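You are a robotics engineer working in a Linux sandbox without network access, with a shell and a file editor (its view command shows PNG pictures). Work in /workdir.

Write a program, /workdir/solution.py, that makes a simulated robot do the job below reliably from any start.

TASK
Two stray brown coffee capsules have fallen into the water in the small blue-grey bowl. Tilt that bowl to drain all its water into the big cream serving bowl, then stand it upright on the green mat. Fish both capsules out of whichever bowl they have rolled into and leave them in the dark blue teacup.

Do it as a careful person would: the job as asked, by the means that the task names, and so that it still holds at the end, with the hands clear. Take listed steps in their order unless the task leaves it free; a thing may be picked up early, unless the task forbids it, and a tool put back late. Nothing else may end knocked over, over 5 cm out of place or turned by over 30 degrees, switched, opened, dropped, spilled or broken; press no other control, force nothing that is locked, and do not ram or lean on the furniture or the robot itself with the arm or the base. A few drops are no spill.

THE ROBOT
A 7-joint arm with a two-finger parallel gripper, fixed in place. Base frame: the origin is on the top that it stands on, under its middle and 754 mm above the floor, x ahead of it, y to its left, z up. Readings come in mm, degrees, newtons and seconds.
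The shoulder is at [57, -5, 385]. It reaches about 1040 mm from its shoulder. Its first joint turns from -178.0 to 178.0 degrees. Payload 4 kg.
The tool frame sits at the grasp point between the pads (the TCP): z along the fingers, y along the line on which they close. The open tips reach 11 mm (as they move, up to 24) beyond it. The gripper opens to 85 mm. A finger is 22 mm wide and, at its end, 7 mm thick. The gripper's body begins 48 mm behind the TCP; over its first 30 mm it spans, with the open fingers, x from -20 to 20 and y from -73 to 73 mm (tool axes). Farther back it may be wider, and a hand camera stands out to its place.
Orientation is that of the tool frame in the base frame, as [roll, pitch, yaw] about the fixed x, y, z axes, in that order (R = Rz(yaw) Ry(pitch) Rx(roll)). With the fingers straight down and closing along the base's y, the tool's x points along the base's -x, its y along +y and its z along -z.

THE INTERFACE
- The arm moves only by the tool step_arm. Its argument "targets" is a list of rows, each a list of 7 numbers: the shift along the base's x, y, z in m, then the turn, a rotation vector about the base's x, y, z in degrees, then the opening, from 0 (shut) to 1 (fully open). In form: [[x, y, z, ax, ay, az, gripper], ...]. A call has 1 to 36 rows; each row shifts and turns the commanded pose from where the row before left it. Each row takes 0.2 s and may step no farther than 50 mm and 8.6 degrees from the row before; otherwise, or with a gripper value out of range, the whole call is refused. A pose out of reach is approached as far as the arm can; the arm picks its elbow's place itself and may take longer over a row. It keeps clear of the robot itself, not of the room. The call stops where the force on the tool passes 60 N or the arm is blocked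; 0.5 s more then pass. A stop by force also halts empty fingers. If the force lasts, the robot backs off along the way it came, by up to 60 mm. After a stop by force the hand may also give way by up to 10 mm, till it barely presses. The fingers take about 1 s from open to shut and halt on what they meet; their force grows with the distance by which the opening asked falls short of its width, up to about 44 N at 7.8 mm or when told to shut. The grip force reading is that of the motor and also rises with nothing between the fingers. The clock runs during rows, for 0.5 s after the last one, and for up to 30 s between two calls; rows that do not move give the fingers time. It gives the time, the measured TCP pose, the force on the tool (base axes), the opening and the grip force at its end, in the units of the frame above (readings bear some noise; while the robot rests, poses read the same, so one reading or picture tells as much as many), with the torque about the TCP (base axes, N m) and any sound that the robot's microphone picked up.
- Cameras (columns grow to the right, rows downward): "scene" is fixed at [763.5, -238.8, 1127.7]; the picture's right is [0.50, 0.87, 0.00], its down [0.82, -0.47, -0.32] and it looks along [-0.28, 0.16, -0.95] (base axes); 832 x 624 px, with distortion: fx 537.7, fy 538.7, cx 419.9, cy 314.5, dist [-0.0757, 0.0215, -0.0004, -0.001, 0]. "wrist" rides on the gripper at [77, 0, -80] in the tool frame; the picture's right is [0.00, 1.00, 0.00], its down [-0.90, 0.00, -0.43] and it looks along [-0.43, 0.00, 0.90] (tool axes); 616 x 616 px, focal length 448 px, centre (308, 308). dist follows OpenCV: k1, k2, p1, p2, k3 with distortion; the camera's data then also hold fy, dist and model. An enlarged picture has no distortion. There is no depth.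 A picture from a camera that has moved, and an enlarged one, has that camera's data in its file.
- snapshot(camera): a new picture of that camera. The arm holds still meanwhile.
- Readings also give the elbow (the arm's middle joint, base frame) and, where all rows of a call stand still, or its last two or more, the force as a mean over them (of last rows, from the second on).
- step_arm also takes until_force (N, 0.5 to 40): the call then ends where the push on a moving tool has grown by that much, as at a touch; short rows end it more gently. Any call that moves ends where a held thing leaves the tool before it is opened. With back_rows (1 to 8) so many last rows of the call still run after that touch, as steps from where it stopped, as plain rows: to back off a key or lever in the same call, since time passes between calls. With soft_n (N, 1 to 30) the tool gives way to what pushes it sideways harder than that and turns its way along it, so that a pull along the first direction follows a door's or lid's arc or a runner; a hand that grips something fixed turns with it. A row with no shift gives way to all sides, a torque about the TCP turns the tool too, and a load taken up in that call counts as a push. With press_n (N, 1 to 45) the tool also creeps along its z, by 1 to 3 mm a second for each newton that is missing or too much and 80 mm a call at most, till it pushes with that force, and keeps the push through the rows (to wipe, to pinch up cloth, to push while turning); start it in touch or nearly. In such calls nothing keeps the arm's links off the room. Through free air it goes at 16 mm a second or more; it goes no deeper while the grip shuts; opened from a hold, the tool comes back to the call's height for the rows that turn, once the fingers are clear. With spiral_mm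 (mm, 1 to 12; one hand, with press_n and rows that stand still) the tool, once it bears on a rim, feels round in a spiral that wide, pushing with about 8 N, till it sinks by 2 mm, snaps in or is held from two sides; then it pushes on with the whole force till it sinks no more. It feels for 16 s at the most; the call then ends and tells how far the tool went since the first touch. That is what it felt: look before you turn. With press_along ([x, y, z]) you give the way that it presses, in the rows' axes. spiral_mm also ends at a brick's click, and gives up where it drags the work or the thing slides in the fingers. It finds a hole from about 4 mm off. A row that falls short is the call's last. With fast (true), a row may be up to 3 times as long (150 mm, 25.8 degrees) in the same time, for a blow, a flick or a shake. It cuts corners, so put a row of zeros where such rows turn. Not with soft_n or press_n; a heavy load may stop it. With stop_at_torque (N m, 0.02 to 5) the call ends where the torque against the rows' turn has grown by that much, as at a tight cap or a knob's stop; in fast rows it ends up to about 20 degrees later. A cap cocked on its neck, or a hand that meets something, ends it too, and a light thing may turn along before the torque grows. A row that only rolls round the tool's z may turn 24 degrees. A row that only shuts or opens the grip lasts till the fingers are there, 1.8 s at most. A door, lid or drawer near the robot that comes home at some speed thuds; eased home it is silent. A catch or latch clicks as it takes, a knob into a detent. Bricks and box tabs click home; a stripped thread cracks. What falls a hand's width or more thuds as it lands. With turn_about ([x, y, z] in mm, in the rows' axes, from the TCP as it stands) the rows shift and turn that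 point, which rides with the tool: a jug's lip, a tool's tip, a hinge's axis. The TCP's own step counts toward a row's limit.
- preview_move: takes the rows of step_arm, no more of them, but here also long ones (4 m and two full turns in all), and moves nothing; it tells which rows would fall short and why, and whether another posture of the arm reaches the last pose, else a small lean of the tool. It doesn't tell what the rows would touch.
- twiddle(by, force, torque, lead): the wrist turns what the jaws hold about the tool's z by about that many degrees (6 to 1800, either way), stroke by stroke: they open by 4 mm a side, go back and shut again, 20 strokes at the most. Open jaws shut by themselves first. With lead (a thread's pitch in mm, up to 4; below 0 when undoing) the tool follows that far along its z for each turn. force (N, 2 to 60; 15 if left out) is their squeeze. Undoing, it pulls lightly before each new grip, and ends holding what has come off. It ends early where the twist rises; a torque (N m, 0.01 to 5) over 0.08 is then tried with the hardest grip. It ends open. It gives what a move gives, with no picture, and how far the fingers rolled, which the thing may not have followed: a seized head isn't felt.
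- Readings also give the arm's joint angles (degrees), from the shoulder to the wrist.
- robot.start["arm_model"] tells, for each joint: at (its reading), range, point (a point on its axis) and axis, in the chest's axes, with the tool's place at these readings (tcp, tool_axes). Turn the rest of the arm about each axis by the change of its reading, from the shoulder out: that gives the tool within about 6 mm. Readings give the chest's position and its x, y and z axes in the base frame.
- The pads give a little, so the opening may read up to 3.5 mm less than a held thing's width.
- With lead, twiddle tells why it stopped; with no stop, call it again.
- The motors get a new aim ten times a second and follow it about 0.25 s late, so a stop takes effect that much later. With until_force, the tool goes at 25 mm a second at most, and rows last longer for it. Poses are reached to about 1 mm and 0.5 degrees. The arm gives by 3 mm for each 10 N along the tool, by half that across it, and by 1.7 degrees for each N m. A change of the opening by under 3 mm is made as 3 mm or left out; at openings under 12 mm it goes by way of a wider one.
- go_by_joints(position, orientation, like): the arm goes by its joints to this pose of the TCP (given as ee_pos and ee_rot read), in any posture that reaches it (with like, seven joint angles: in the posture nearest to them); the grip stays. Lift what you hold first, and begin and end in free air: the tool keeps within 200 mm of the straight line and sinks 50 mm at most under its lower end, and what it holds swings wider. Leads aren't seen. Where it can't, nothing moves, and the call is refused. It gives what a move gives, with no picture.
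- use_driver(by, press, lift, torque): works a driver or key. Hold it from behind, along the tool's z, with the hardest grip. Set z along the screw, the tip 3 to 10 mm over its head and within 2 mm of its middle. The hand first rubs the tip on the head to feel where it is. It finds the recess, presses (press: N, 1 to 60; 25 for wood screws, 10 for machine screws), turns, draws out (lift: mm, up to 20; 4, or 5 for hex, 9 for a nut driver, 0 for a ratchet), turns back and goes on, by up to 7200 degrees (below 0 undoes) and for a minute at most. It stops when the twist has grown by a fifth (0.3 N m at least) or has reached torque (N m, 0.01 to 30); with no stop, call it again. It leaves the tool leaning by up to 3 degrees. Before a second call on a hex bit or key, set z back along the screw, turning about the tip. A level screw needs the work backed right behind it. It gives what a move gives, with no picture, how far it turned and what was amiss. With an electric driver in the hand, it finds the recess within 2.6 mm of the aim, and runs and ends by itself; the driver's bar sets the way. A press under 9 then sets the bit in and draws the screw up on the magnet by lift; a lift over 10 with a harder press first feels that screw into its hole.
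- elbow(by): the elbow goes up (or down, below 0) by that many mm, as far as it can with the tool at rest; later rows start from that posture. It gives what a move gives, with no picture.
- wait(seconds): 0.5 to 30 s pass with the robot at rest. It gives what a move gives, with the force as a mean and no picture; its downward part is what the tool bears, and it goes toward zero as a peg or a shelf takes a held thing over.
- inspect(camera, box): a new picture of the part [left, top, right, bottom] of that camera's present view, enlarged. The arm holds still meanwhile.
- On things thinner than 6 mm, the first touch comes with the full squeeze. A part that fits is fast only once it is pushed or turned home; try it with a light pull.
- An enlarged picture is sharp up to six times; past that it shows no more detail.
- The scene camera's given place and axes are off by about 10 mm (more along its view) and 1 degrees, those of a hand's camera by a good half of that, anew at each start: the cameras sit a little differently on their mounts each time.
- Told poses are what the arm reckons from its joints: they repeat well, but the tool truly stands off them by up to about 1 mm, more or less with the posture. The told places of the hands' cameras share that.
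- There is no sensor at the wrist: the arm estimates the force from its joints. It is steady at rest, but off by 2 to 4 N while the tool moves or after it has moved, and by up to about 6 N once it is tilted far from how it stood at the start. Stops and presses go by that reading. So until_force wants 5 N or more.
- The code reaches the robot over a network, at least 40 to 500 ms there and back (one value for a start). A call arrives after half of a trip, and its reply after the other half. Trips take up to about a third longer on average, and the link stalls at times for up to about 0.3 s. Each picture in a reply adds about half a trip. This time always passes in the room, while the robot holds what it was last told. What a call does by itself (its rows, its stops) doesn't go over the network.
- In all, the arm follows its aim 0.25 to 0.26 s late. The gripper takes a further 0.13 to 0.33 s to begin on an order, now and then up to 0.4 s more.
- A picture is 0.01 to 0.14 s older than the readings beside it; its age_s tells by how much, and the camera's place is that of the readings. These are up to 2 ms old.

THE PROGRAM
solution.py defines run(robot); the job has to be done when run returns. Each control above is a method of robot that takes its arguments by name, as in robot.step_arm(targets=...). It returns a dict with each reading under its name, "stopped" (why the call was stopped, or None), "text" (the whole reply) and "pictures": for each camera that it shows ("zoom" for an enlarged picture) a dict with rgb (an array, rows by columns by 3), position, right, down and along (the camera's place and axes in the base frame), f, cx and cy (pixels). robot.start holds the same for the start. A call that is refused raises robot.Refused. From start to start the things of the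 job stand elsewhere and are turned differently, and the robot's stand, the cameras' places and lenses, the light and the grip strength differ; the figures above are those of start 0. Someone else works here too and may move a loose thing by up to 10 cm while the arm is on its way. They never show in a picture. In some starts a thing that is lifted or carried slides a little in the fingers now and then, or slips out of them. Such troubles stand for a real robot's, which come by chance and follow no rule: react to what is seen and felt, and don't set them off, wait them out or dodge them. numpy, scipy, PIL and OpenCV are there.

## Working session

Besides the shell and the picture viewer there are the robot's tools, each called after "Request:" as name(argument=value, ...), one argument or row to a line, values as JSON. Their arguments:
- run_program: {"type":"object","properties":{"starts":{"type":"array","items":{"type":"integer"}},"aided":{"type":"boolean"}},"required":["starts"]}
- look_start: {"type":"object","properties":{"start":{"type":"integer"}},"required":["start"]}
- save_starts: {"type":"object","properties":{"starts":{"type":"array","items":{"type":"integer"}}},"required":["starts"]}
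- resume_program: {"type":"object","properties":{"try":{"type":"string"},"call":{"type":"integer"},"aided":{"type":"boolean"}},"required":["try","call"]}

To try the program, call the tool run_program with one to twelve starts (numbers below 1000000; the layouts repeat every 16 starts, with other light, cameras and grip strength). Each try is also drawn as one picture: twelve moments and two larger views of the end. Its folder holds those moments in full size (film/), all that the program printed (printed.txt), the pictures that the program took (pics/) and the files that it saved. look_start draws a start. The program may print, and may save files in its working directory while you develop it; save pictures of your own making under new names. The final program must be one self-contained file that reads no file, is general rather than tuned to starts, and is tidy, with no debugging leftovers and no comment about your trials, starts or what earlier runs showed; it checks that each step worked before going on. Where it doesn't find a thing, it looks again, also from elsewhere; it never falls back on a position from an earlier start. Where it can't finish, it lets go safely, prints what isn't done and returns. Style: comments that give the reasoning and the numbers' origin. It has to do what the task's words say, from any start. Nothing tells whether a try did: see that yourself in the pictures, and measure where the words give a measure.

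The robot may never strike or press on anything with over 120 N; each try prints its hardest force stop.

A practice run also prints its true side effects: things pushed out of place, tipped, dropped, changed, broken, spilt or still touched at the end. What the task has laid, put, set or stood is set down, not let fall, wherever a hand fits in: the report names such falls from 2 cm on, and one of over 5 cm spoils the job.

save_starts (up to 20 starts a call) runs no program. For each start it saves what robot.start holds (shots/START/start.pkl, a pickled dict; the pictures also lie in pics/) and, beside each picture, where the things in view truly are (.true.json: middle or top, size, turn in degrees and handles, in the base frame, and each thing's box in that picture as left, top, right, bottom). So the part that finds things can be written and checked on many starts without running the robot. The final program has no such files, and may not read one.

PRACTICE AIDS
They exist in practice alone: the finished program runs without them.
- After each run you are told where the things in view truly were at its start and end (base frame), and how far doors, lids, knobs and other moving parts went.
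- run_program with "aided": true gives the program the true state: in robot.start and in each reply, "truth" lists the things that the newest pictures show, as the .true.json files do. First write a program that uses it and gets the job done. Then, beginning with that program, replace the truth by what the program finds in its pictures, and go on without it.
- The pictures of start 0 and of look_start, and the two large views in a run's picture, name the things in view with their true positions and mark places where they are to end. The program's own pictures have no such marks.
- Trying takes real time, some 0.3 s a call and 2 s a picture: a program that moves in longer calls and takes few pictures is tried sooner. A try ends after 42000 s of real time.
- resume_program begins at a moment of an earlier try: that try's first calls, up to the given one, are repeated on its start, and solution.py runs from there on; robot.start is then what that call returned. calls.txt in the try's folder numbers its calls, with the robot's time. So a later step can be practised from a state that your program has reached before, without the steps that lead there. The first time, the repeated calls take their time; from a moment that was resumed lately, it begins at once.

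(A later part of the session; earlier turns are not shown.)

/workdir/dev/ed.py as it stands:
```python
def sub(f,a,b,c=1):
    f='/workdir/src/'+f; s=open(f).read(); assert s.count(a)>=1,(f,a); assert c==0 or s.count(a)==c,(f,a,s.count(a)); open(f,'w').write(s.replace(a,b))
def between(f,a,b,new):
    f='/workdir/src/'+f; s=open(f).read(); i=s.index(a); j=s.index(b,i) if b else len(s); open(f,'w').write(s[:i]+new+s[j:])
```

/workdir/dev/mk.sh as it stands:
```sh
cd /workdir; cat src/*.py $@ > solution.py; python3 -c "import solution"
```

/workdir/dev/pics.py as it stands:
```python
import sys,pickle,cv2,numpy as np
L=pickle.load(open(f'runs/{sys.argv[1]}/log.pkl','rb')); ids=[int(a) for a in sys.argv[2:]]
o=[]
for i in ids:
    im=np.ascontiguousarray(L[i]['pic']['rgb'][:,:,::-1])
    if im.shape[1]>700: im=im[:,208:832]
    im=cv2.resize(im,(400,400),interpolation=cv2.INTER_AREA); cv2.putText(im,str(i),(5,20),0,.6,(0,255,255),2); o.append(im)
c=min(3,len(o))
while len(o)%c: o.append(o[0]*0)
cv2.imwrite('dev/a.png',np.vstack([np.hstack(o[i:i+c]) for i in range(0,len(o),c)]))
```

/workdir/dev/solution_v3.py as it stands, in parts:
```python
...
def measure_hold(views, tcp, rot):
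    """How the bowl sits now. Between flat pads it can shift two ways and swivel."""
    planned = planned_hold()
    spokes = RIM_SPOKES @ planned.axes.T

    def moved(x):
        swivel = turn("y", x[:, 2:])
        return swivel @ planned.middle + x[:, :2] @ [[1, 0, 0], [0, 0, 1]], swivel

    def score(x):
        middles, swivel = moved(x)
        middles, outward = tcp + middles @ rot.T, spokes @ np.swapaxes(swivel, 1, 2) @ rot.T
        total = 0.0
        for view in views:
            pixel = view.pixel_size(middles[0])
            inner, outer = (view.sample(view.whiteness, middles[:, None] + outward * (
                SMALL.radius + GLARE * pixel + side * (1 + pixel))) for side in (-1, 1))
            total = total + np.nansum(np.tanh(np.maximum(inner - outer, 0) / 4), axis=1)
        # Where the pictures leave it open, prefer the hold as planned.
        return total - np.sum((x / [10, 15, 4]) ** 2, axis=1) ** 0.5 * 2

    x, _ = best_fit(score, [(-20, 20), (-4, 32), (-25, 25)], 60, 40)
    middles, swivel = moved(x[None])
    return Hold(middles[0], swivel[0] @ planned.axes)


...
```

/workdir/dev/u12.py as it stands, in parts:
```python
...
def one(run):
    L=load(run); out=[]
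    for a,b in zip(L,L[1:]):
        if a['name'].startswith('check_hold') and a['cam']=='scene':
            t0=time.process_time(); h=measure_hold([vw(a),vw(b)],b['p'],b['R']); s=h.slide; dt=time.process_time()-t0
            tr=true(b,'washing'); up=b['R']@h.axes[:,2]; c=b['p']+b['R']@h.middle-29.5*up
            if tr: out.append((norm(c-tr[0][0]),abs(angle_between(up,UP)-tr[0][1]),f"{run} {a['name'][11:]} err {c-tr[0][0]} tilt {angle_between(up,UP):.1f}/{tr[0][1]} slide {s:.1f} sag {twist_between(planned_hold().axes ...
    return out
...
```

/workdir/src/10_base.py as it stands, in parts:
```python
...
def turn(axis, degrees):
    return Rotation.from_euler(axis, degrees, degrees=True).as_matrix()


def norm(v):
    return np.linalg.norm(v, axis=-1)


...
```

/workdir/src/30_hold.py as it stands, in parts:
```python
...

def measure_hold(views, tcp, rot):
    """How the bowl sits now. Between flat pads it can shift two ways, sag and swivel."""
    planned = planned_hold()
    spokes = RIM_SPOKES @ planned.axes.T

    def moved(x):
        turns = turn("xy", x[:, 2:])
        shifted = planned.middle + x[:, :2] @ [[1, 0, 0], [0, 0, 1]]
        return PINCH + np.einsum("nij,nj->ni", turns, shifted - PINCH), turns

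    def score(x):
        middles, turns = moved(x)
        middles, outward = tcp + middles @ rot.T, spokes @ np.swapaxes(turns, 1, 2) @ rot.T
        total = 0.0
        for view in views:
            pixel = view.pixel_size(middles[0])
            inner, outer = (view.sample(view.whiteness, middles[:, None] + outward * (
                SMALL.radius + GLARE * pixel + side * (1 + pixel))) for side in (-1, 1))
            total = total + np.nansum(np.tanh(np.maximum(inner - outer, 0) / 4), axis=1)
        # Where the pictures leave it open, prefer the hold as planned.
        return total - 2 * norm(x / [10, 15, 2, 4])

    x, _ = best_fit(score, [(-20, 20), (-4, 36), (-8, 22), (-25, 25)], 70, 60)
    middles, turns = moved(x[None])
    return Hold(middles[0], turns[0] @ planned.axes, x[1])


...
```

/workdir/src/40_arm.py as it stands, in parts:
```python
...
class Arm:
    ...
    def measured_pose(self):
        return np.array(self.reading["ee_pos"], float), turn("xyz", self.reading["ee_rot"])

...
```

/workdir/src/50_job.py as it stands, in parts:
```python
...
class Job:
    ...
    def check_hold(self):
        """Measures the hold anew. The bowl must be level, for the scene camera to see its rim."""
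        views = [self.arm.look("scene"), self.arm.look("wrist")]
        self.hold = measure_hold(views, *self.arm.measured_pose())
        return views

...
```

```bash
cd /workdir; python3 dev/u12.py new 027 | cut -c5-150; grep "take_bowl\|drain\|line_up" runs/027_start8/log.txt | sed 's/ q\[[^]]*\]//; s/serving.*//; s/ cpu[0-9.]*//' | cut -c1-150 | head -32; python3 dev/pics.py 027_start8 10 11 12 13 14 16
```

```text
os [ 3.9 10.1 11.3] tilt [0.9 2.9 4.2] slide [-1.6 -0.7  2.5 12.  14.8]
start10 take_bowl err [-1.1 -1.2 -0.3] tilt 0.5/1 slide -0.6 sag [ 0.4  0.1 -0. ] w7.1 0.3s
start10 line_up err [-0.  -1.3 -0.9] tilt 0.9/0 slide -0.7 sag [-0.3  0.3  0. ] w7.1 0.5s
start10 drain err [ 1.1 -0.2 -3.3] tilt 1.0/1 slide 2.0 sag [-0.1  1.3  0. ] w6.8 0.4s
start10 stand_bowl err [-3.  -0.2 -9.7] tilt 1.3/4 slide 9.2 sag [-0.9  1.2  0. ] w4.7 0.4s
start114 take_bowl err [-0.9 -0.9 -2.6] tilt 0.7/1 slide 0.9 sag [ 0.4  0.5 -0. ] w6.7 0.3s
start114 line_up err [-0.2 -2.  -3.5] tilt 0.7/1 slide 0.8 sag [ 0.9 -0.1  0. ] w6.7 0.6s
start114 drain err [ 0.3 -0.4  0.4] tilt 1.1/0 slide -1.6 sag [-0.3 -1.1 -0. ] w6.7 0.4s
start114 stand_bowl err [-1.2 -1.1 -2. ] tilt 1.9/1 slide -0.3 sag [ 0.3  0.6 -0. ] w6.7 0.4s
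start117 take_bowl err [ 0.  -0.4 -0.4] tilt 0.3/1 slide -1.0 sag [ 0.1  0.2 -0. ] w7.1 0.3s
start117 line_up err [-0.7  1.3 -3.5] tilt 1.1/4 slide 1.7 sag [-0.3 -1.1 -0. ] w4.8 0.6s
start117 drain err [-1.3  1.8 -1. ] tilt 1.8/6 slide 8.6 sag [-1.  -2.9 -0. ] w4.1 0.4s
start117 stand_bowl err [-0.1  1.9 -5.6] tilt 1.7/5 slide 14.8 sag [-2.2 -2.3 -0. ] w4.1 0.4s
start8 take_bowl err [-2.1  0.1 -4.8] tilt 2.5/4 slide 5.5 sag [-2.3 -2.1 -0. ] w4.5 0.4s
start8 line_up err [ 2.   1.5 -9.8] tilt 4.0/3 slide 11.7 sag [-2.7  2.2  0.1] w4.5 0.4s
start8 drain err [-1.6  0.2 -5.4] tilt 6.6/6 slide 5.1 sag [-0.6 -4.3 -0. ] w3.9 0.5s
start8 stand_bowl err [-1.5  2.  -7.1] tilt 2.7/5 slide 14.2 sag [-3.  -4.  -0.1] w3.9 0.4s
start9 take_bowl err [-0.6  1.3 -1.4] tilt 1.1/2 slide 0.6 sag [-0.8 -0.7 -0. ] w5.9 0.4s
start9 line_up err [ 1.6  2.6 -2.7] tilt 1.3/1 slide 3.0 sag [-0.9  0.9  0. ] w5.9 0.4s
start9 drain err [ 3.7  4.7 -9.5] tilt 4.2/2 slide 8.5 sag [ 0.3  5.2 -0. ] w5.9 0.4s
start9 stand_bowl err [ 0.1  3.5 -5.5] tilt 7.9/8 slide 5.7 sag [-1.8 -2.6 -0. ] w4.0 0.4s
30 take_bowl<move_bowl step 13 t54 [427.9 132.2 180. ] [160   0   5] F[ 0.3 -0.1  0.1] ask34 w34.5 f0.0  
31 take_bowl<move_bowl step 3 t55 [427.9 131.8  98.3] [160   0   5] F[ 0.2 -1.7  1.1] ask34 w34.5 f0.1  
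32 take_bowl<move_bowl PIC#10 wrist washing[437,33,25]/0 
33 take_bowl<move_bowl step 6 t59 [429.5 108.4  32.5] [160   0   5] F[-0.3 -1.2  1.1] ask34 w34.5 f0.0  
34 take_bowl<move_bowl step 1 t61 [429.2 108.7  32.3] [160   0   5] F[-0.8 -1.5  0.2] ask0 w6.3 f26.7  
35 take_bowl<move_bowl step 6 t63 [429.6 108.9  47.4] [160   0   5] F[ 0.7 -1.2 -6.6] ask0 w6.9 f26.7  
36 take_bowl<move_bowl step 10 t65 [429.4 108.3 163.6] [161   0   5] F[ 1.  -0.8 -7.7] ask0 w4.5 f24.2  
37 check_hold<take_bowl PIC#11 scene washing[438,31,157]/4 
38 check_hold<take_bowl PIC#12 wrist washing[438,31,157]/4 
39 tilt_bowl<line_up step 22 t71 [642.8 132.6 168.9] [162  -2  69] F[-0.3 -1.3 -7.2] ask0 w4.5 f24.2  
40 check_hold<line_up PIC#13 scene washing[715,106,160]/3 
41 check_hold<line_up PIC#14 wrist washing[716,106,160]/3 
42 tilt_bowl<drain step 5 t74 [641.2 133.9 162. ] [163  -8  68] F[ 1.7 -0.9 -7.1] ask0 w4.5 f24.3  
43 tilt_bowl<drain step 8 t76 [640.  132.4 159.5] [163 -18  68] F[ 1.9 -1.5 -5.7] ask0 w4.5 f24.3  
44 tilt_bowl<drain step 8 t79 [639.6 128.8 156.4] [163 -28  68] F[ 0.6 -0.9 -6.5] ask0 w4.5 f24.6  
45 tilt_bowl<drain step 12 t82 [636.6 117.  148. ] [163 -43  68] F[ 0.7 -1.3 -4.8] ask0 w4.5 f24.6  
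46 tilt_bowl<drain step 12 t85 [630.2 102.5 161.4] [163 -58  68] F[ 0.9 -1.5 -4.1] ask0 w4.5 f24.5  
47 tilt_bowl<drain step 12 t89 [622.7  85.5 171.1] [164 -73  67] F[ 0.1 -3.1 -4.5] ask0 w4.5 f23.7  
48 tilt_bowl<drain step 14 t92 [613.6  62.9 176.9] [-122  -89   -7] F[ 1.8 -3.4 -2.4] ask0 w4.5 f24.1  
49 drain<move_bowl wait  t96 [613.6  63.  177.1] [-128  -89    0] F[ 1.8 -3.4 -2.4] ask-1 w4.5 f24.5  
50 tilt_bowl<drain step 7 t98 [629.7 102.6 159.8] [163 -58  68] F[ 1.6 -1.8 -3.3] ask0 w3.9 f24.0  
51 tilt_bowl<drain step 6 t100 [638.9 129.  172.9] [163 -28  68] F[ 2.2 -1.3 -3.6] ask0 w3.9 f23.7  
52 tilt_bowl<drain step 6 t102 [642.  134.  182.9] [162   2  68] F[ 1.1 -0.3 -4.8] ask0 w3.9 f23.5  
53 check_hold<drain PIC#15 scene washing[714,101,173]/6 
54 check_hold<drain PIC#16 wrist washing[714,102,173]/6 
```

View /workdir/dev/a.png

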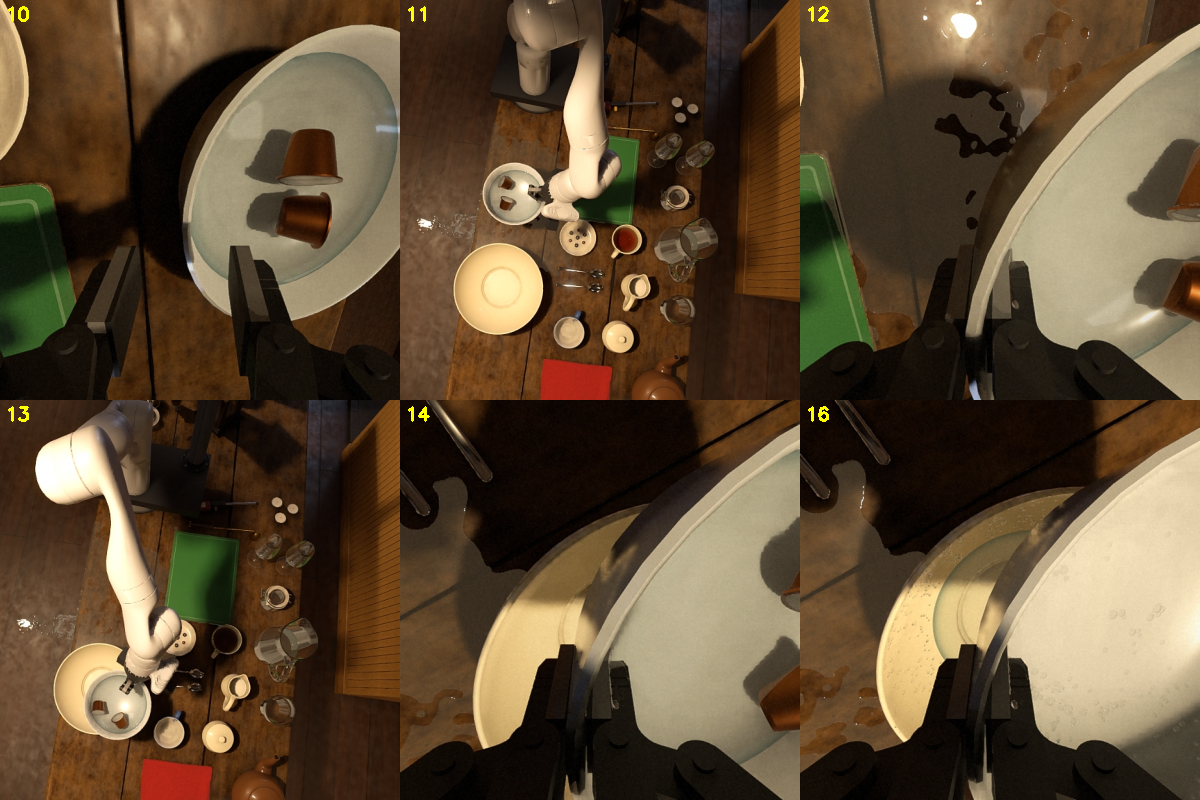

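```bash
cd /workdir && python3 - <<'EOF'
exec(open('dev/ed.py').read())
sub('30_hold.py','def measure_hold(views, tcp, rot):','def measure_hold(views, tcp, rot, width):')
sub('30_hold.py','''        turns = turn("xy", x[:, 2:])
''','''        # Flat between the pads, the wall reads 4. More than that is its slant, over the 30
        # between its contacts or what a slide has left of them. As planned it reads 7.
        sag = np.degrees((width - 4) / np.minimum(46 - x[:, 1], 30) - (7 - 4) / 30)
        turns = turn("xy", np.column_stack([sag, x[:, 2]]))
''')
sub('30_hold.py','norm(x / [10, 15, 2, 4])','norm(x / [10, 15, 4])')
sub('30_hold.py','[(-20, 20), (-4, 36), (-8, 22), (-25, 25)], 70, 60)','[(-20, 20), (-4, 32), (-25, 25)], 60, 40)')
sub('50_job.py','measure_hold(views, *self.arm.measured_pose())','measure_hold(views, *self.arm.measured_pose(), self.arm.width)')
s=open('dev/u12.py').read().replace("b['p'],b['R']); s=","b['p'],b['R'],b['w']); s="); open('dev/u12.py','w').write(s)
EOF
python3 dev/u12.py new 027 | cut -c1-150; grep -h "stand_bowl" runs/027_start{9,117}/log.txt | sed 's/ q\[[^]]*\]//; s/serving.*//; s/ cpu[0-9.]*//' | cut -c1-170; python3 - <<'EOF'
import re,glob,numpy as np
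Q=np.array([[int(x) for x in re.search(r'q\[([^]]*)\]',l)[1].split()] for f in glob.glob('/workdir/runs/027*/log.txt') for l in open(f) if 'q[' in l and re.search('tilt_bowl|take_bowl|stand_bowl',l)])
print(Q.min(0),Q.max(0))
EOF
```

```text
20 pos [2.4 6.3 9.1] tilt [0.7 1.9 3. ] slide [-1.3 -0.6  2.6 14.3 18.7]
027_start10 take_bowl err [-1.1 -1.3 -0.6] tilt 0.3/1 slide -0.0 sag [ 0.2  0.1 -0. ] w7.1 0.2s
027_start10 line_up err [ 0.1 -1.6 -1.5] tilt 0.5/0 slide -0.6 sag [ 0.2  0.  -0. ] w7.1 0.2s
027_start10 drain err [ 1.1  0.  -2.9] tilt 1.4/1 slide 2.0 sag [-0.4  1.6  0. ] w6.8 0.2s
027_start10 stand_bowl err [-2.2 -2.  -5.5] tilt 6.0/4 slide 9.5 sag [-4.4  4.9  0.2] w4.7 0.2s
027_start114 take_bowl err [-0.6 -0.7 -1.5] tilt 1.9/1 slide 1.0 sag [-0.6  1.9  0. ] w6.7 0.2s
027_start114 line_up err [ 0.1  0.4 -1.9] tilt 2.6/1 slide 0.8 sag [-0.6  3.1  0. ] w6.7 0.2s
027_start114 drain err [ 0.3 -0.4  0.5] tilt 1.3/0 slide -1.3 sag [-0.6 -0.9 -0. ] w6.7 0.2s
027_start114 stand_bowl err [-1.  -1.  -0.9] tilt 2.9/1 slide -0.3 sag [-0.6  1.6  0. ] w6.7 0.2s
027_start117 take_bowl err [ 0.1 -0.5 -0.5] tilt 0.3/1 slide -1.1 sag [ 0.2  0.1 -0. ] w7.1 0.2s
027_start117 line_up err [-0.2  2.  -1.7] tilt 4.9/4 slide 4.7 sag [-4.2  1.6  0.1] w4.8 0.2s
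027_start117 drain err [ 0.6  2.2 -0.5] tilt 5.6/6 slide 14.0 sag [-5.5 -0.6 -0. ] w4.1 0.2s
027_start117 stand_bowl err [-1.6  1.8 -5. ] tilt 5.4/5 slide 18.7 sag [-5.5 -0.6 -0. ] w4.1 0.2s
027_start8 take_bowl err [-1.2 -0.4 -4.4] tilt 4.0/4 slide 8.3 sag [-4.8 -0.3 -0. ] w4.5 0.2s
027_start8 line_up err [ 2.4  1.3 -8.7] tilt 6.0/3 slide 13.3 sag [-4.8  3.8  0.2] w4.5 0.3s
027_start8 drain err [ 0.4  0.6 -5.2] tilt 4.2/6 slide 11.8 sag [-5.9 -0.3 -0. ] w3.9 0.3s
027_start8 stand_bowl err [-2.5  1.5 -6.3] tilt 5.8/5 slide 17.3 sag [-5.9 -2.9 -0.2] w3.9 0.2s
027_start9 take_bowl err [ 0.2  0.8 -2. ] tilt 2.1/2 slide 3.0 sag [-2.1  0.9  0. ] w5.9 0.2s
027_start9 line_up err [ 0.8  2.4 -0.5] tilt 1.6/1 slide 2.1 sag [-2.1  0.5  0. ] w5.9 0.2s
027_start9 drain err [ 0.3  2.6 -1.1] tilt 0.9/2 slide 2.1 sag [-2.1  1.2  0. ] w5.9 0.3s
027_start9 stand_bowl err [ 1.3  1.8 -0.5] tilt 8.1/8 slide 5.2 sag [-5.7 -0.3 -0. ] w4.0 0.2s
54 carry<stand_bowl step 18 t120 [499.4  89.2 172.7] [160   5 -18] F[ 0.1  1.5 -2.9] ask0 w5.6 f39.0  
55 carry<stand_bowl step 14 t125 [421.9 270.8 177.3] [160   5 -88] F[-0.4  0.7 -3.8] ask0 w4.0 f36.1  
56 check_hold<stand_bowl PIC#17 scene washing[344,265,172]/8 
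57 check_hold<stand_bowl PIC#18 wrist washing[344,265,172]/8 
58 carry<stand_bowl step 10 t129 [421.1 268.   66.1] [162  -2 -86] F[-1.6  1.1 -2.9] ask0 w4.0 f37.0  
59 carry<stand_bowl step 17 t132 [420.9 268.3  44.2] [162  -2 -86] F[-1.3  0.9 -2.3] ask0 w4.0 f36.1 stopped in row 12: the force on the tool changed by as much as was as
60 stand_bowl<move_bowl step 1 t134 [420.5 268.5  43.8] [162  -2 -86] F[0.  1.2 0.7] ask34 w34.0 f0.2  
61 stand_bowl<move_bowl step 4 t135 [451.7 274.2 139.3] [162  -2 -86] F[-1.8  0.9 -0.6] ask34 w34.0 f0.1  
54 carry<stand_bowl step 17 t111 [496.8  64.8 166.8] [161  -3 -17] F[ 2.1  0.4 -4.2] ask0 w4.1 f20.1  
55 carry<stand_bowl step 15 t114 [410.9 240.5 172.9] [161  -3 -87] F[ 0.7 -1.  -4.5] ask0 w4.1 f20.1  
56 check_hold<stand_bowl PIC#17 scene washing[331,240,158]/5 
57 check_hold<stand_bowl PIC#18 wrist washing[330,240,158]/5 
58 carry<stand_bowl step 9 t118 [412.6 239.6  69.9] [162  -2 -87] F[-1.1 -0.7 -3. ] ask0 w4.1 f20.2  
59 carry<stand_bowl step 17 t121 [412.6 239.1  48.5] [162  -3 -87] F[-0.1  0.  -2.3] ask0 w4.1 f20.1 stopped in row 11: the force on the tool changed by as much as was as
60 stand_bowl<move_bowl step 1 t122 [412.5 239.1  48.6] [162  -3 -87] F[ 0.6 -0.6 -0.8] ask34 w34.0 f0.1  
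61 stand_bowl<move_bowl step 4 t124 [443.2 244.6 143.2] [162  -3 -87] F[ 1.3 -0.2 -1.8] ask34 w34.0 f0.1  
[ -58   36 -108   57  -30  -68 -131] [ 47 127  21 114  98  69  82]
```

```bash
cd /workdir && python3 - <<'EOF'
import re,glob,numpy as np
for f in sorted(glob.glob('runs/01[467]*/log.txt')+glob.glob('runs/027*/log.txt')):
    Q=np.array([[int(x) for x in re.search(r'q\[([^]]*)\]',l)[1].split()] for l in open(f) if 'q[' in l and re.search('tilt_bowl',l)])
    if len(Q): print(f[5:16],Q[Q[:,1].argmax()])
EOF
grep tilt_bowl runs/027_start8/log.txt | sed 's/ F\[[^]]*\]//; s/ cpu[0-9.]*//' | cut -c1-150
```

```text
014_start0/ [-61 119 -98  70  23  34  96]
014_start11 [-76 125 -88  99  38  28  85]
014_start12 [-69 126 -91  90  28  30  95]
014_start7/ [-68 123 -98  80  31  33  91]
016_start1/ [-80 125 -90  93  34  30  89]
016_start11 [-76 126 -89 100  39  28  85]
016_start13 [-71 125 -90  95  35  28  88]
016_start14 [-71 124 -91  94  35  28  87]
016_start15 [-77 126 -88 100  40  28  84]
016_start4/ [ -45  120 -101   69   25   36   96]
016_start6/ [-66 125 -90  94  37  28  86]
016_start9/ [-64 123 -93  90  35  29  87]
017_start15 [-78 126 -87 100  37  28  87]
017_start2/ [ -53  120 -100   68   22   34   99]
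017_start3/ [-74 123 -89  95  37  28  85]
017_start4/ [-47 119 -99  70  24  35  96]
027_start10 [-58 126 -95  90  42  21  82]
027_start11 [ -53  127 -108   76   46   24   82]
027_start11 [-51  88 -38  97  93 -55   1]
027_start8/ [-43  79 -23 105  88 -68   3]
027_start9/ [-51  89 -43  96  98 -47  -3]
39 tilt_bowl<line_up step 22 t71 [642.8 132.6 168.9] [162  -2  69] ask0 w4.5 f24.2 q[  1  48 -28  90  50  41  13]  
42 tilt_bowl<drain step 5 t74 [641.2 133.9 162. ] [163  -8  68] ask0 w4.5 f24.3 q[ -3  48 -29  94  51  33  11]  
43 tilt_bowl<drain step 8 t76 [640.  132.4 159.5] [163 -18  68] ask0 w4.5 f24.3 q[ -9  47 -30 100  54  19   8]  
44 tilt_bowl<drain step 8 t79 [639.6 128.8 156.4] [163 -28  68] ask0 w4.5 f24.6 q[-16  48 -32 106  70   6  -5]  
45 tilt_bowl<drain step 12 t82 [636.6 117.  148. ] [163 -43  68] ask0 w4.5 f24.6 q[-17  51 -18 112  63 -24   4]  
46 tilt_bowl<drain step 12 t85 [630.2 102.5 161.4] [163 -58  68] ask0 w4.5 f24.5 q[-27  57 -19 114  69 -40   6]  
47 tilt_bowl<drain step 12 t89 [622.7  85.5 171.1] [164 -73  67] ask0 w4.5 f23.7 q[-36  67 -21 112  78 -54   6]  
48 tilt_bowl<drain step 14 t92 [613.6  62.9 176.9] [-122  -89   -7] ask0 w4.5 f24.1 q[-43  79 -23 105  88 -68   3]  
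50 tilt_bowl<drain step 7 t98 [629.7 102.6 159.8] [163 -58  68] ask0 w3.9 f24.0 q[-28  58 -20 114  68 -40   7]  
51 tilt_bowl<drain step 6 t100 [638.9 129.  172.9] [163 -28  68] ask0 w3.9 f23.7 q[-23  51 -43 106  77  14  -9]  
52 tilt_bowl<drain step 6 t102 [642.  134.  182.9] [162   2  68] ask0 w3.9 f23.5 q[ -4  53 -44  86  62  56   6]  
```

View /workdir/runs/027_start117/film.png

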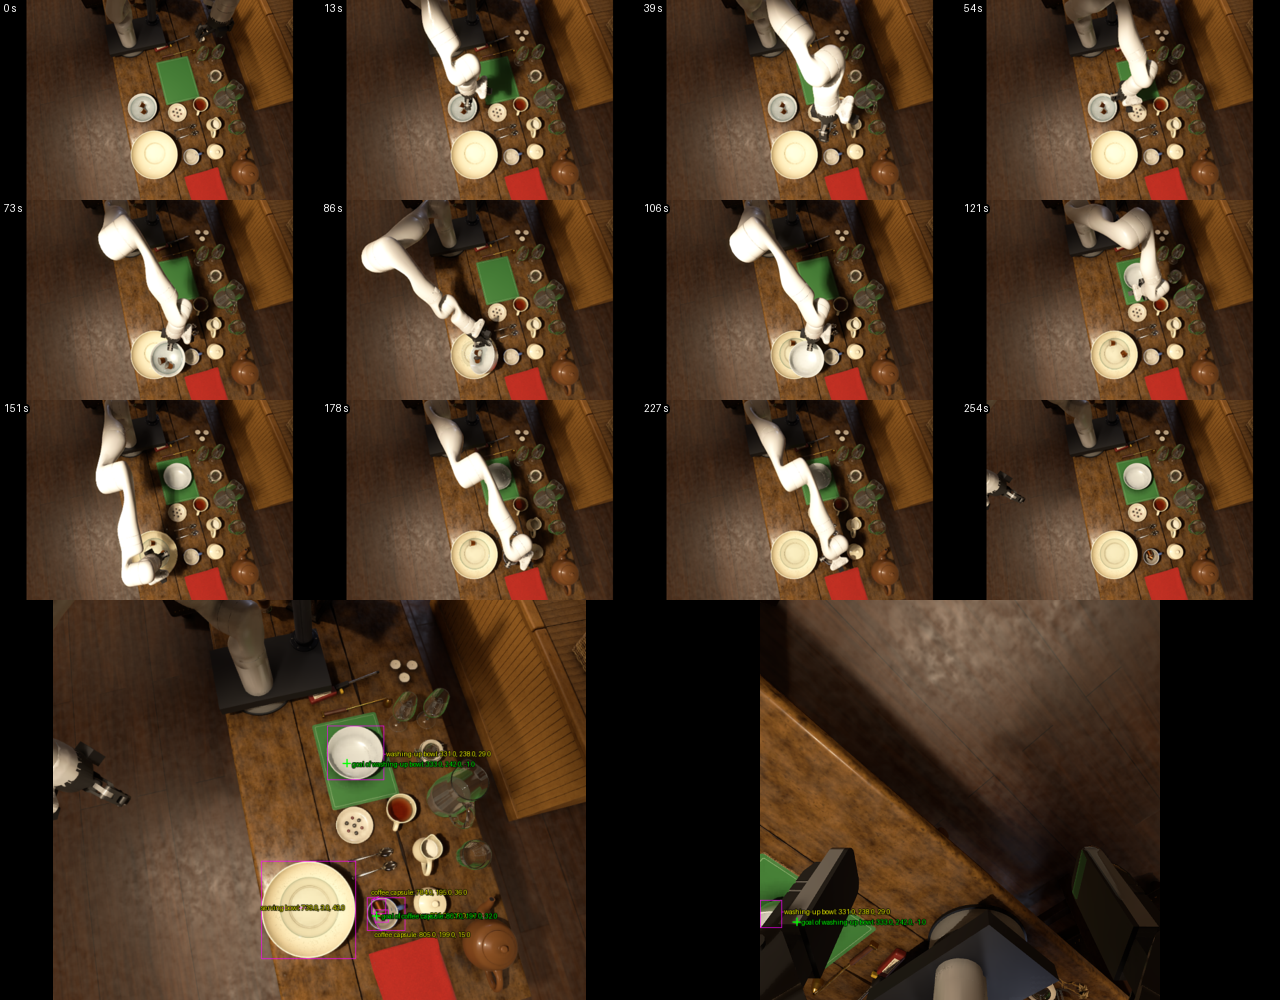

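```bash
cd /workdir && sh dev/mk.sh && cp solution.py dev/solution_v4.py && awk 'length>100' solution.py; grep -c "Spy\|_survey\|truth" solution.py; sed -n '/holding the small bowl/,/^def overhang/p' solution.py
```

```text
0
# ---------------------------------------------------------------- holding the small bowl
WALL_OPENING = 34.0         # 14 of play on either side of the wall
PINCH = tip_reach(7) * UP   # between the tips when they are shut on the wall (tool frame)
CARRY_HEIGHT = 190.0        # of the rim over the table: the foot is 30 over the serving bowl
LOADED_OVERHANG = 640.0     # with the wrist 700 out, the shoulder cannot lift the full bowl
# Rings round the rim, the foot of the wall and the base, from the rim's middle.
BOWL_OUTSIDE = np.vstack([radius * RIM_SPOKES + z * UP for radius, z in
                          ((85, 0), (81, -19), (76, -38), (66, -52), (56, -60), (28, -60))])


@dataclass(frozen=True)
class Hold:
    """The held bowl in the tool frame: its rim's middle, and its axes (x to the lip, z up)."""
    middle: np.ndarray
    axes: np.ndarray
    slide: float = 0.0      # toward the tips, since it was taken

    def tool_pose(self, middle, axes):
        rot = axes @ self.axes.T
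        return middle - rot @ self.middle, rot


def planned_hold():
    """The wall pinched a quarter turn from the lip, so that no water runs over the hand and
    the camera ends up on top. With under 26 of wall between the pads, the full bowl pries a
    weak grip open. So the tips go as deep as they can hold, 5 past the bend at the wall's
    foot, which leaves 20 to spare. Across that bend the pads lean by 20."""
    rot = turn("z", 180) @ turn("x", -20) @ HAND_DOWN
    tcp = np.array([0.0, -68.0, -44.0]) - rot @ PINCH
    return Hold(-rot.T @ tcp, rot.T)


def bowl_grasp(bowl, others):
    """The tool pose to take the bowl: on its left as the robot sees it, or as near that as
    there is room. Its near side is too close to the base for the wrist."""
    for swing in sorted(range(-100, 41, 10), key=abs):
        way = heading(bowl.foot - SHOULDER) + 180 + swing
        tcp, rot = planned_hold().tool_pose(bowl.rim, turn("z", way))
        # The outer tip comes within 8 of the table; other vessels may be about as near.
        if (in_reach(tcp, rot) and in_reach(tcp - 70 * rot[:, 2], rot)
                and gap(others, tcp + hand_points(WALL_OPENING) @ rot.T) > 7):
            return tcp, rot
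    raise Unfinished("the hand has no room at the small bowl")


def measure_hold(views, tcp, rot, width):
    """How the bowl sits now. Between flat pads it can shift two ways, sag and swivel."""
    planned = planned_hold()
    spokes = RIM_SPOKES @ planned.axes.T

    def moved(x):
        # Flat between the pads, the wall reads 4. More than that is its slant, over the 30
        # between its contacts or what a slide has left of them. As planned it reads 7.
        sag = np.degrees((width - 4) / np.minimum(46 - x[:, 1], 30) - (7 - 4) / 30)
        turns = turn("xy", np.column_stack([sag, x[:, 2]]))
        shifted = planned.middle + x[:, :2] @ [[1, 0, 0], [0, 0, 1]]
        return PINCH + np.einsum("nij,nj->ni", turns, shifted - PINCH), turns

    def score(x):
        middles, turns = moved(x)
        middles, outward = tcp + middles @ rot.T, spokes @ np.swapaxes(turns, 1, 2) @ rot.T
        total = 0.0
        for view in views:
            pixel = view.pixel_size(middles[0])
            inner, outer = (view.sample(view.whiteness, middles[:, None] + outward * (
                SMALL.radius + GLARE * pixel + side * (1 + pixel))) for side in (-1, 1))
            total = total + np.nansum(np.tanh(np.maximum(inner - outer, 0) / 4), axis=1)
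        # Where the pictures leave it open, prefer the hold as planned.
        return total - 2 * norm(x / [10, 15, 4])

    x, _ = best_fit(score, [(-20, 20), (-4, 32), (-25, 25)], 60, 40)
    middles, turns = moved(x[None])
    return Hold(middles[0], turns[0] @ planned.axes, x[1])


def overhang(pose):
```

Request:
run_program(
  starts=[118,119,120,121,122,123],
)

```text
start 118: the program ran to its end; ended at 303 s after 156 calls; force stops 0; side effects: none; picture: runs/028_start118/film.png
truly, at the start (base frame, mm): washing-up bowl middle [422.0, 39.0, 22.0], turned 4.0 degrees; serving bowl middle [719.0, 50.0, 42.0], turned 179.0 degrees; table mat top [271.0, 280.0, -2.0], turned 4.0 degrees; coffee capsule middle [441.0, 40.0, 26.0], turned -19.0 degrees; teacup middle [722.0, 296.0, 23.0], turned 3.0 degrees; coffee capsule middle [401.0, 38.0, 26.0], turned -13.0 degrees
truly, at the end (base frame, mm): washing-up bowl middle [270.0, 285.0, 28.0], turned -78.0 degrees; serving bowl middle [719.0, 50.0, 42.0], turned 179.0 degrees; table mat top [271.0, 280.0, -2.0], turned 4.0 degrees; coffee capsule middle [726.0, 303.0, 39.0], turned -163.0 degrees; teacup middle [722.0, 296.0, 23.0], turned 3.0 degrees; coffee capsule middle [711.0, 297.0, 14.0], turned 120.0 degrees
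truly, parts that move: clip jar clasp turns from 0 (shut) to 140 (open) degrees: 0 at the start, 0 to 0 on the way, 0 at the end; clip jar lid turns from 0 (shut) to 215 (open) degrees: -0 at the start, -0 to -0 on the way, -0 at the end; lighter trigger slides from 0 (shut) to 9 (open) mm: -0 at the start, -0 to -0 on the way, -0 at the end

start 119: the program ran to its end; ended at 290 s after 148 calls; force stops 0; side effects: none; picture: runs/028_start119/film.png
truly, at the start (base frame, mm): washing-up bowl middle [448.0, -63.0, 29.0], turned -7.0 degrees; serving bowl middle [791.0, -121.0, 48.0], turned -179.0 degrees; table mat top [343.0, 201.0, 4.0], turned -7.0 degrees; coffee capsule middle [467.0, -66.0, 35.0], turned -25.0 degrees; teacup middle [842.0, 111.0, 29.0], turned 81.0 degrees; coffee capsule middle [428.0, -61.0, 35.0], turned -11.0 degrees; clip jar clasp middle [409.0, 372.0, 62.0], turned to 0.0 degrees (shut 0.0, open 140.0); wine glass middle [274.0, 380.0, 77.0], turned -7.0 degrees; clip jar lid middle [414.0, 420.0, 64.0], turned to -0.0 degrees (shut 0.0, open 215.0); water jug middle [584.0, 409.0, 103.0], turned -17.0 degrees; teacup middle [556.0, 256.0, 29.0], turned -37.0 degrees; wine glass middle [295.0, 473.0, 77.0], turned -7.0 degrees; table mat middle [343.0, 201.0, 1.0], turned -7.0 degrees; clip jar middle [414.0, 420.0, 27.0], turned 83.0 degrees
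truly, at the end (base frame, mm): washing-up bowl middle [344.0, 203.0, 35.0], turned -94.0 degrees; serving bowl middle [791.0, -121.0, 48.0], turned -179.0 degrees; table mat top [343.0, 201.0, 4.0], turned -7.0 degrees; coffee capsule middle [852.0, 112.0, 42.0], turned -119.0 degrees; teacup middle [842.0, 111.0, 29.0], turned 81.0 degrees; coffee capsule middle [840.0, 95.0, 21.0], turned -89.0 degrees
truly, parts that move: clip jar clasp turns from 0 (shut) to 140 (open) degrees: 0 at the start, 0 to 0 on the way, 0 at the end; clip jar lid turns from 0 (shut) to 215 (open) degrees: -0 at the start, -0 to -0 on the way, -0 at the end

start 120: the program ran to its end; ended at 305 s after 142 calls; force stops 0; side effects: none; picture: runs/028_start120/film.png
truly, at the start (base frame, mm): washing-up bowl middle [437.0, 33.0, 22.0], turned 4.0 degrees; serving bowl middle [690.0, 39.0, 41.0], turned -171.0 degrees; table mat top [284.0, 272.0, -3.0], turned 4.0 degrees; coffee capsule middle [457.0, 34.0, 26.0], turned -18.0 degrees; teacup middle [756.0, 263.0, 22.0], turned 162.0 degrees; coffee capsule middle [417.0, 31.0, 26.0], turned -9.0 degrees
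truly, at the end (base frame, mm): washing-up bowl middle [286.0, 273.0, 28.0], turned -79.0 degrees; serving bowl middle [690.0, 39.0, 41.0], turned -171.0 degrees; table mat top [284.0, 272.0, -3.0], turned 4.0 degrees; coffee capsule middle [758.0, 247.0, 35.0], turned 84.0 degrees; teacup middle [756.0, 263.0, 22.0], turned 162.0 degrees; coffee capsule middle [769.0, 263.0, 14.0], turned 95.0 degrees
truly, parts that move: clip jar clasp turns from 0 (shut) to 140 (open) degrees: 0 at the start, 0 to 0 on the way, 0 at the end; clip jar lid turns from 0 (shut) to 215 (open) degrees: -0 at the start, -0 to -0 on the way, -0 at the end; lighter trigger slides from 0 (shut) to 9 (open) mm: -0 at the start, -0 to -0 on the way, -0 at the end

start 121: the program ran to its end; ended at 254 s after 141 calls; force stops 0; side effects: none; picture: runs/028_start121/film.png
truly, at the start (base frame, mm): washing-up bowl middle [477.0, 15.0, 29.0], turned 0.0 degrees; serving bowl middle [747.0, 25.0, 49.0], turned 0.0 degrees; table mat top [342.0, 264.0, 5.0], turned 0.0 degrees; coffee capsule middle [497.0, 14.0, 32.0], turned -23.0 degrees; teacup middle [838.0, 238.0, 30.0], turned -153.0 degrees; coffee capsule middle [457.0, 14.0, 32.0], turned -20.0 degrees
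truly, at the end (base frame, mm): washing-up bowl middle [342.0, 265.0, 35.0], turned -87.0 degrees; serving bowl middle [747.0, 25.0, 49.0], turned 0.0 degrees; table mat top [342.0, 264.0, 5.0], turned 0.0 degrees; coffee capsule middle [842.0, 245.0, 19.0], turned 137.0 degrees; teacup middle [838.0, 238.0, 30.0], turned -153.0 degrees; coffee capsule middle [867.0, 249.0, 45.0], turned -16.0 degrees
truly, parts that move: clip jar clasp turns from 0 (shut) to 140 (open) degrees: 0 at the start, 0 to 0 on the way, 0 at the end; clip jar lid turns from 0 (shut) to 215 (open) degrees: -0 at the start, -0 to -0 on the way, -0 at the end

start 122: the program ran to its end; ended at 265 s after 143 calls; force stops 0; side effects: none; picture: runs/028_start122/film.png
truly, at the start (base frame, mm): washing-up bowl middle [471.0, 44.0, 29.0], turned 5.0 degrees; serving bowl middle [781.0, 51.0, 48.0], turned 93.0 degrees; table mat top [315.0, 281.0, 4.0], turned 5.0 degrees; coffee capsule middle [491.0, 46.0, 32.0], turned -19.0 degrees; teacup middle [792.0, 295.0, 29.0], turned -169.0 degrees; coffee capsule middle [451.0, 42.0, 32.0], turned -14.0 degrees; wine glass middle [211.0, 443.0, 77.0], turned 5.0 degrees; clip jar clasp middle [345.0, 463.0, 62.0], turned to 0.0 degrees (shut 0.0, open 140.0); clip jar lid middle [340.0, 511.0, 64.0], turned to -0.0 degrees (shut 0.0, open 215.0); wine glass middle [212.0, 538.0, 77.0], turned 5.0 degrees; table mat middle [315.0, 281.0, 1.0], turned 5.0 degrees; water jug middle [509.0, 534.0, 103.0], turned -5.0 degrees; clip jar middle [340.0, 511.0, 27.0], turned 95.0 degrees; teacup middle [512.0, 379.0, 29.0], turned -25.0 degrees; candle snuffer middle [143.0, 318.0, 20.0], turned 93.0 degrees; blueberry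 middle [510.0, 264.0, 8.0], turned 85.0 degrees
truly, at the end (base frame, mm): washing-up bowl middle [318.0, 282.0, 35.0], turned -82.0 degrees; serving bowl middle [781.0, 51.0, 48.0], turned 93.0 degrees; table mat top [315.0, 281.0, 4.0], turned 5.0 degrees; coffee capsule middle [802.0, 296.0, 21.0], turned 98.0 degrees; teacup middle [792.0, 295.0, 29.0], turned -169.0 degrees; coffee capsule middle [784.0, 299.0, 45.0], turned 97.0 degrees
truly, parts that move: clip jar clasp turns from 0 (shut) to 140 (open) degrees: 0 at the start, 0 to 0 on the way, 0 at the end; clip jar lid turns from 0 (shut) to 215 (open) degrees: -0 at the start, -0 to -0 on the way, -0 at the end

start 123: the program ran to its end; ended at 254 s after 142 calls; force stops 0; side effects: none; picture: runs/028_start123/film.png
truly, at the start (base frame, mm): washing-up bowl middle [420.0, -21.0, 23.0], turned -1.0 degrees; serving bowl middle [690.0, -16.0, 43.0], turned -1.0 degrees; table mat top [290.0, 231.0, -1.0], turned -1.0 degrees; coffee capsule middle [440.0, -22.0, 26.0], turned -24.0 degrees; teacup middle [777.0, 182.0, 24.0], turned -160.0 degrees; coffee capsule middle [400.0, -21.0, 26.0], turned -20.0 degrees
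truly, at the end (base frame, mm): washing-up bowl middle [290.0, 236.0, 29.0], turned -86.0 degrees; serving bowl middle [690.0, -16.0, 43.0], turned -1.0 degrees; table mat top [290.0, 231.0, -1.0], turned -1.0 degrees; coffee capsule middle [770.0, 190.0, 35.0], turned 78.0 degrees; teacup middle [777.0, 182.0, 24.0], turned -160.0 degrees; coffee capsule middle [791.0, 183.0, 15.0], turned -67.0 degrees
truly, parts that move: clip jar clasp turns from 0 (shut) to 140 (open) degrees: 0 at the start, 0 to 0 on the way, 0 at the end; clip jar lid turns from 0 (shut) to 215 (open) degrees: -0 at the start, -0 to -0 on the way, -0 at the end
```

```bash
cd /workdir && cmp solution.py dev/solution_v4.py && echo same && wc solution.py && ls runs | tail -8
```

```text
same
 1280  8005 62204 solution.py
027_start8
027_start9
028_start118
028_start119
028_start120
028_start121
028_start122
028_start123
```

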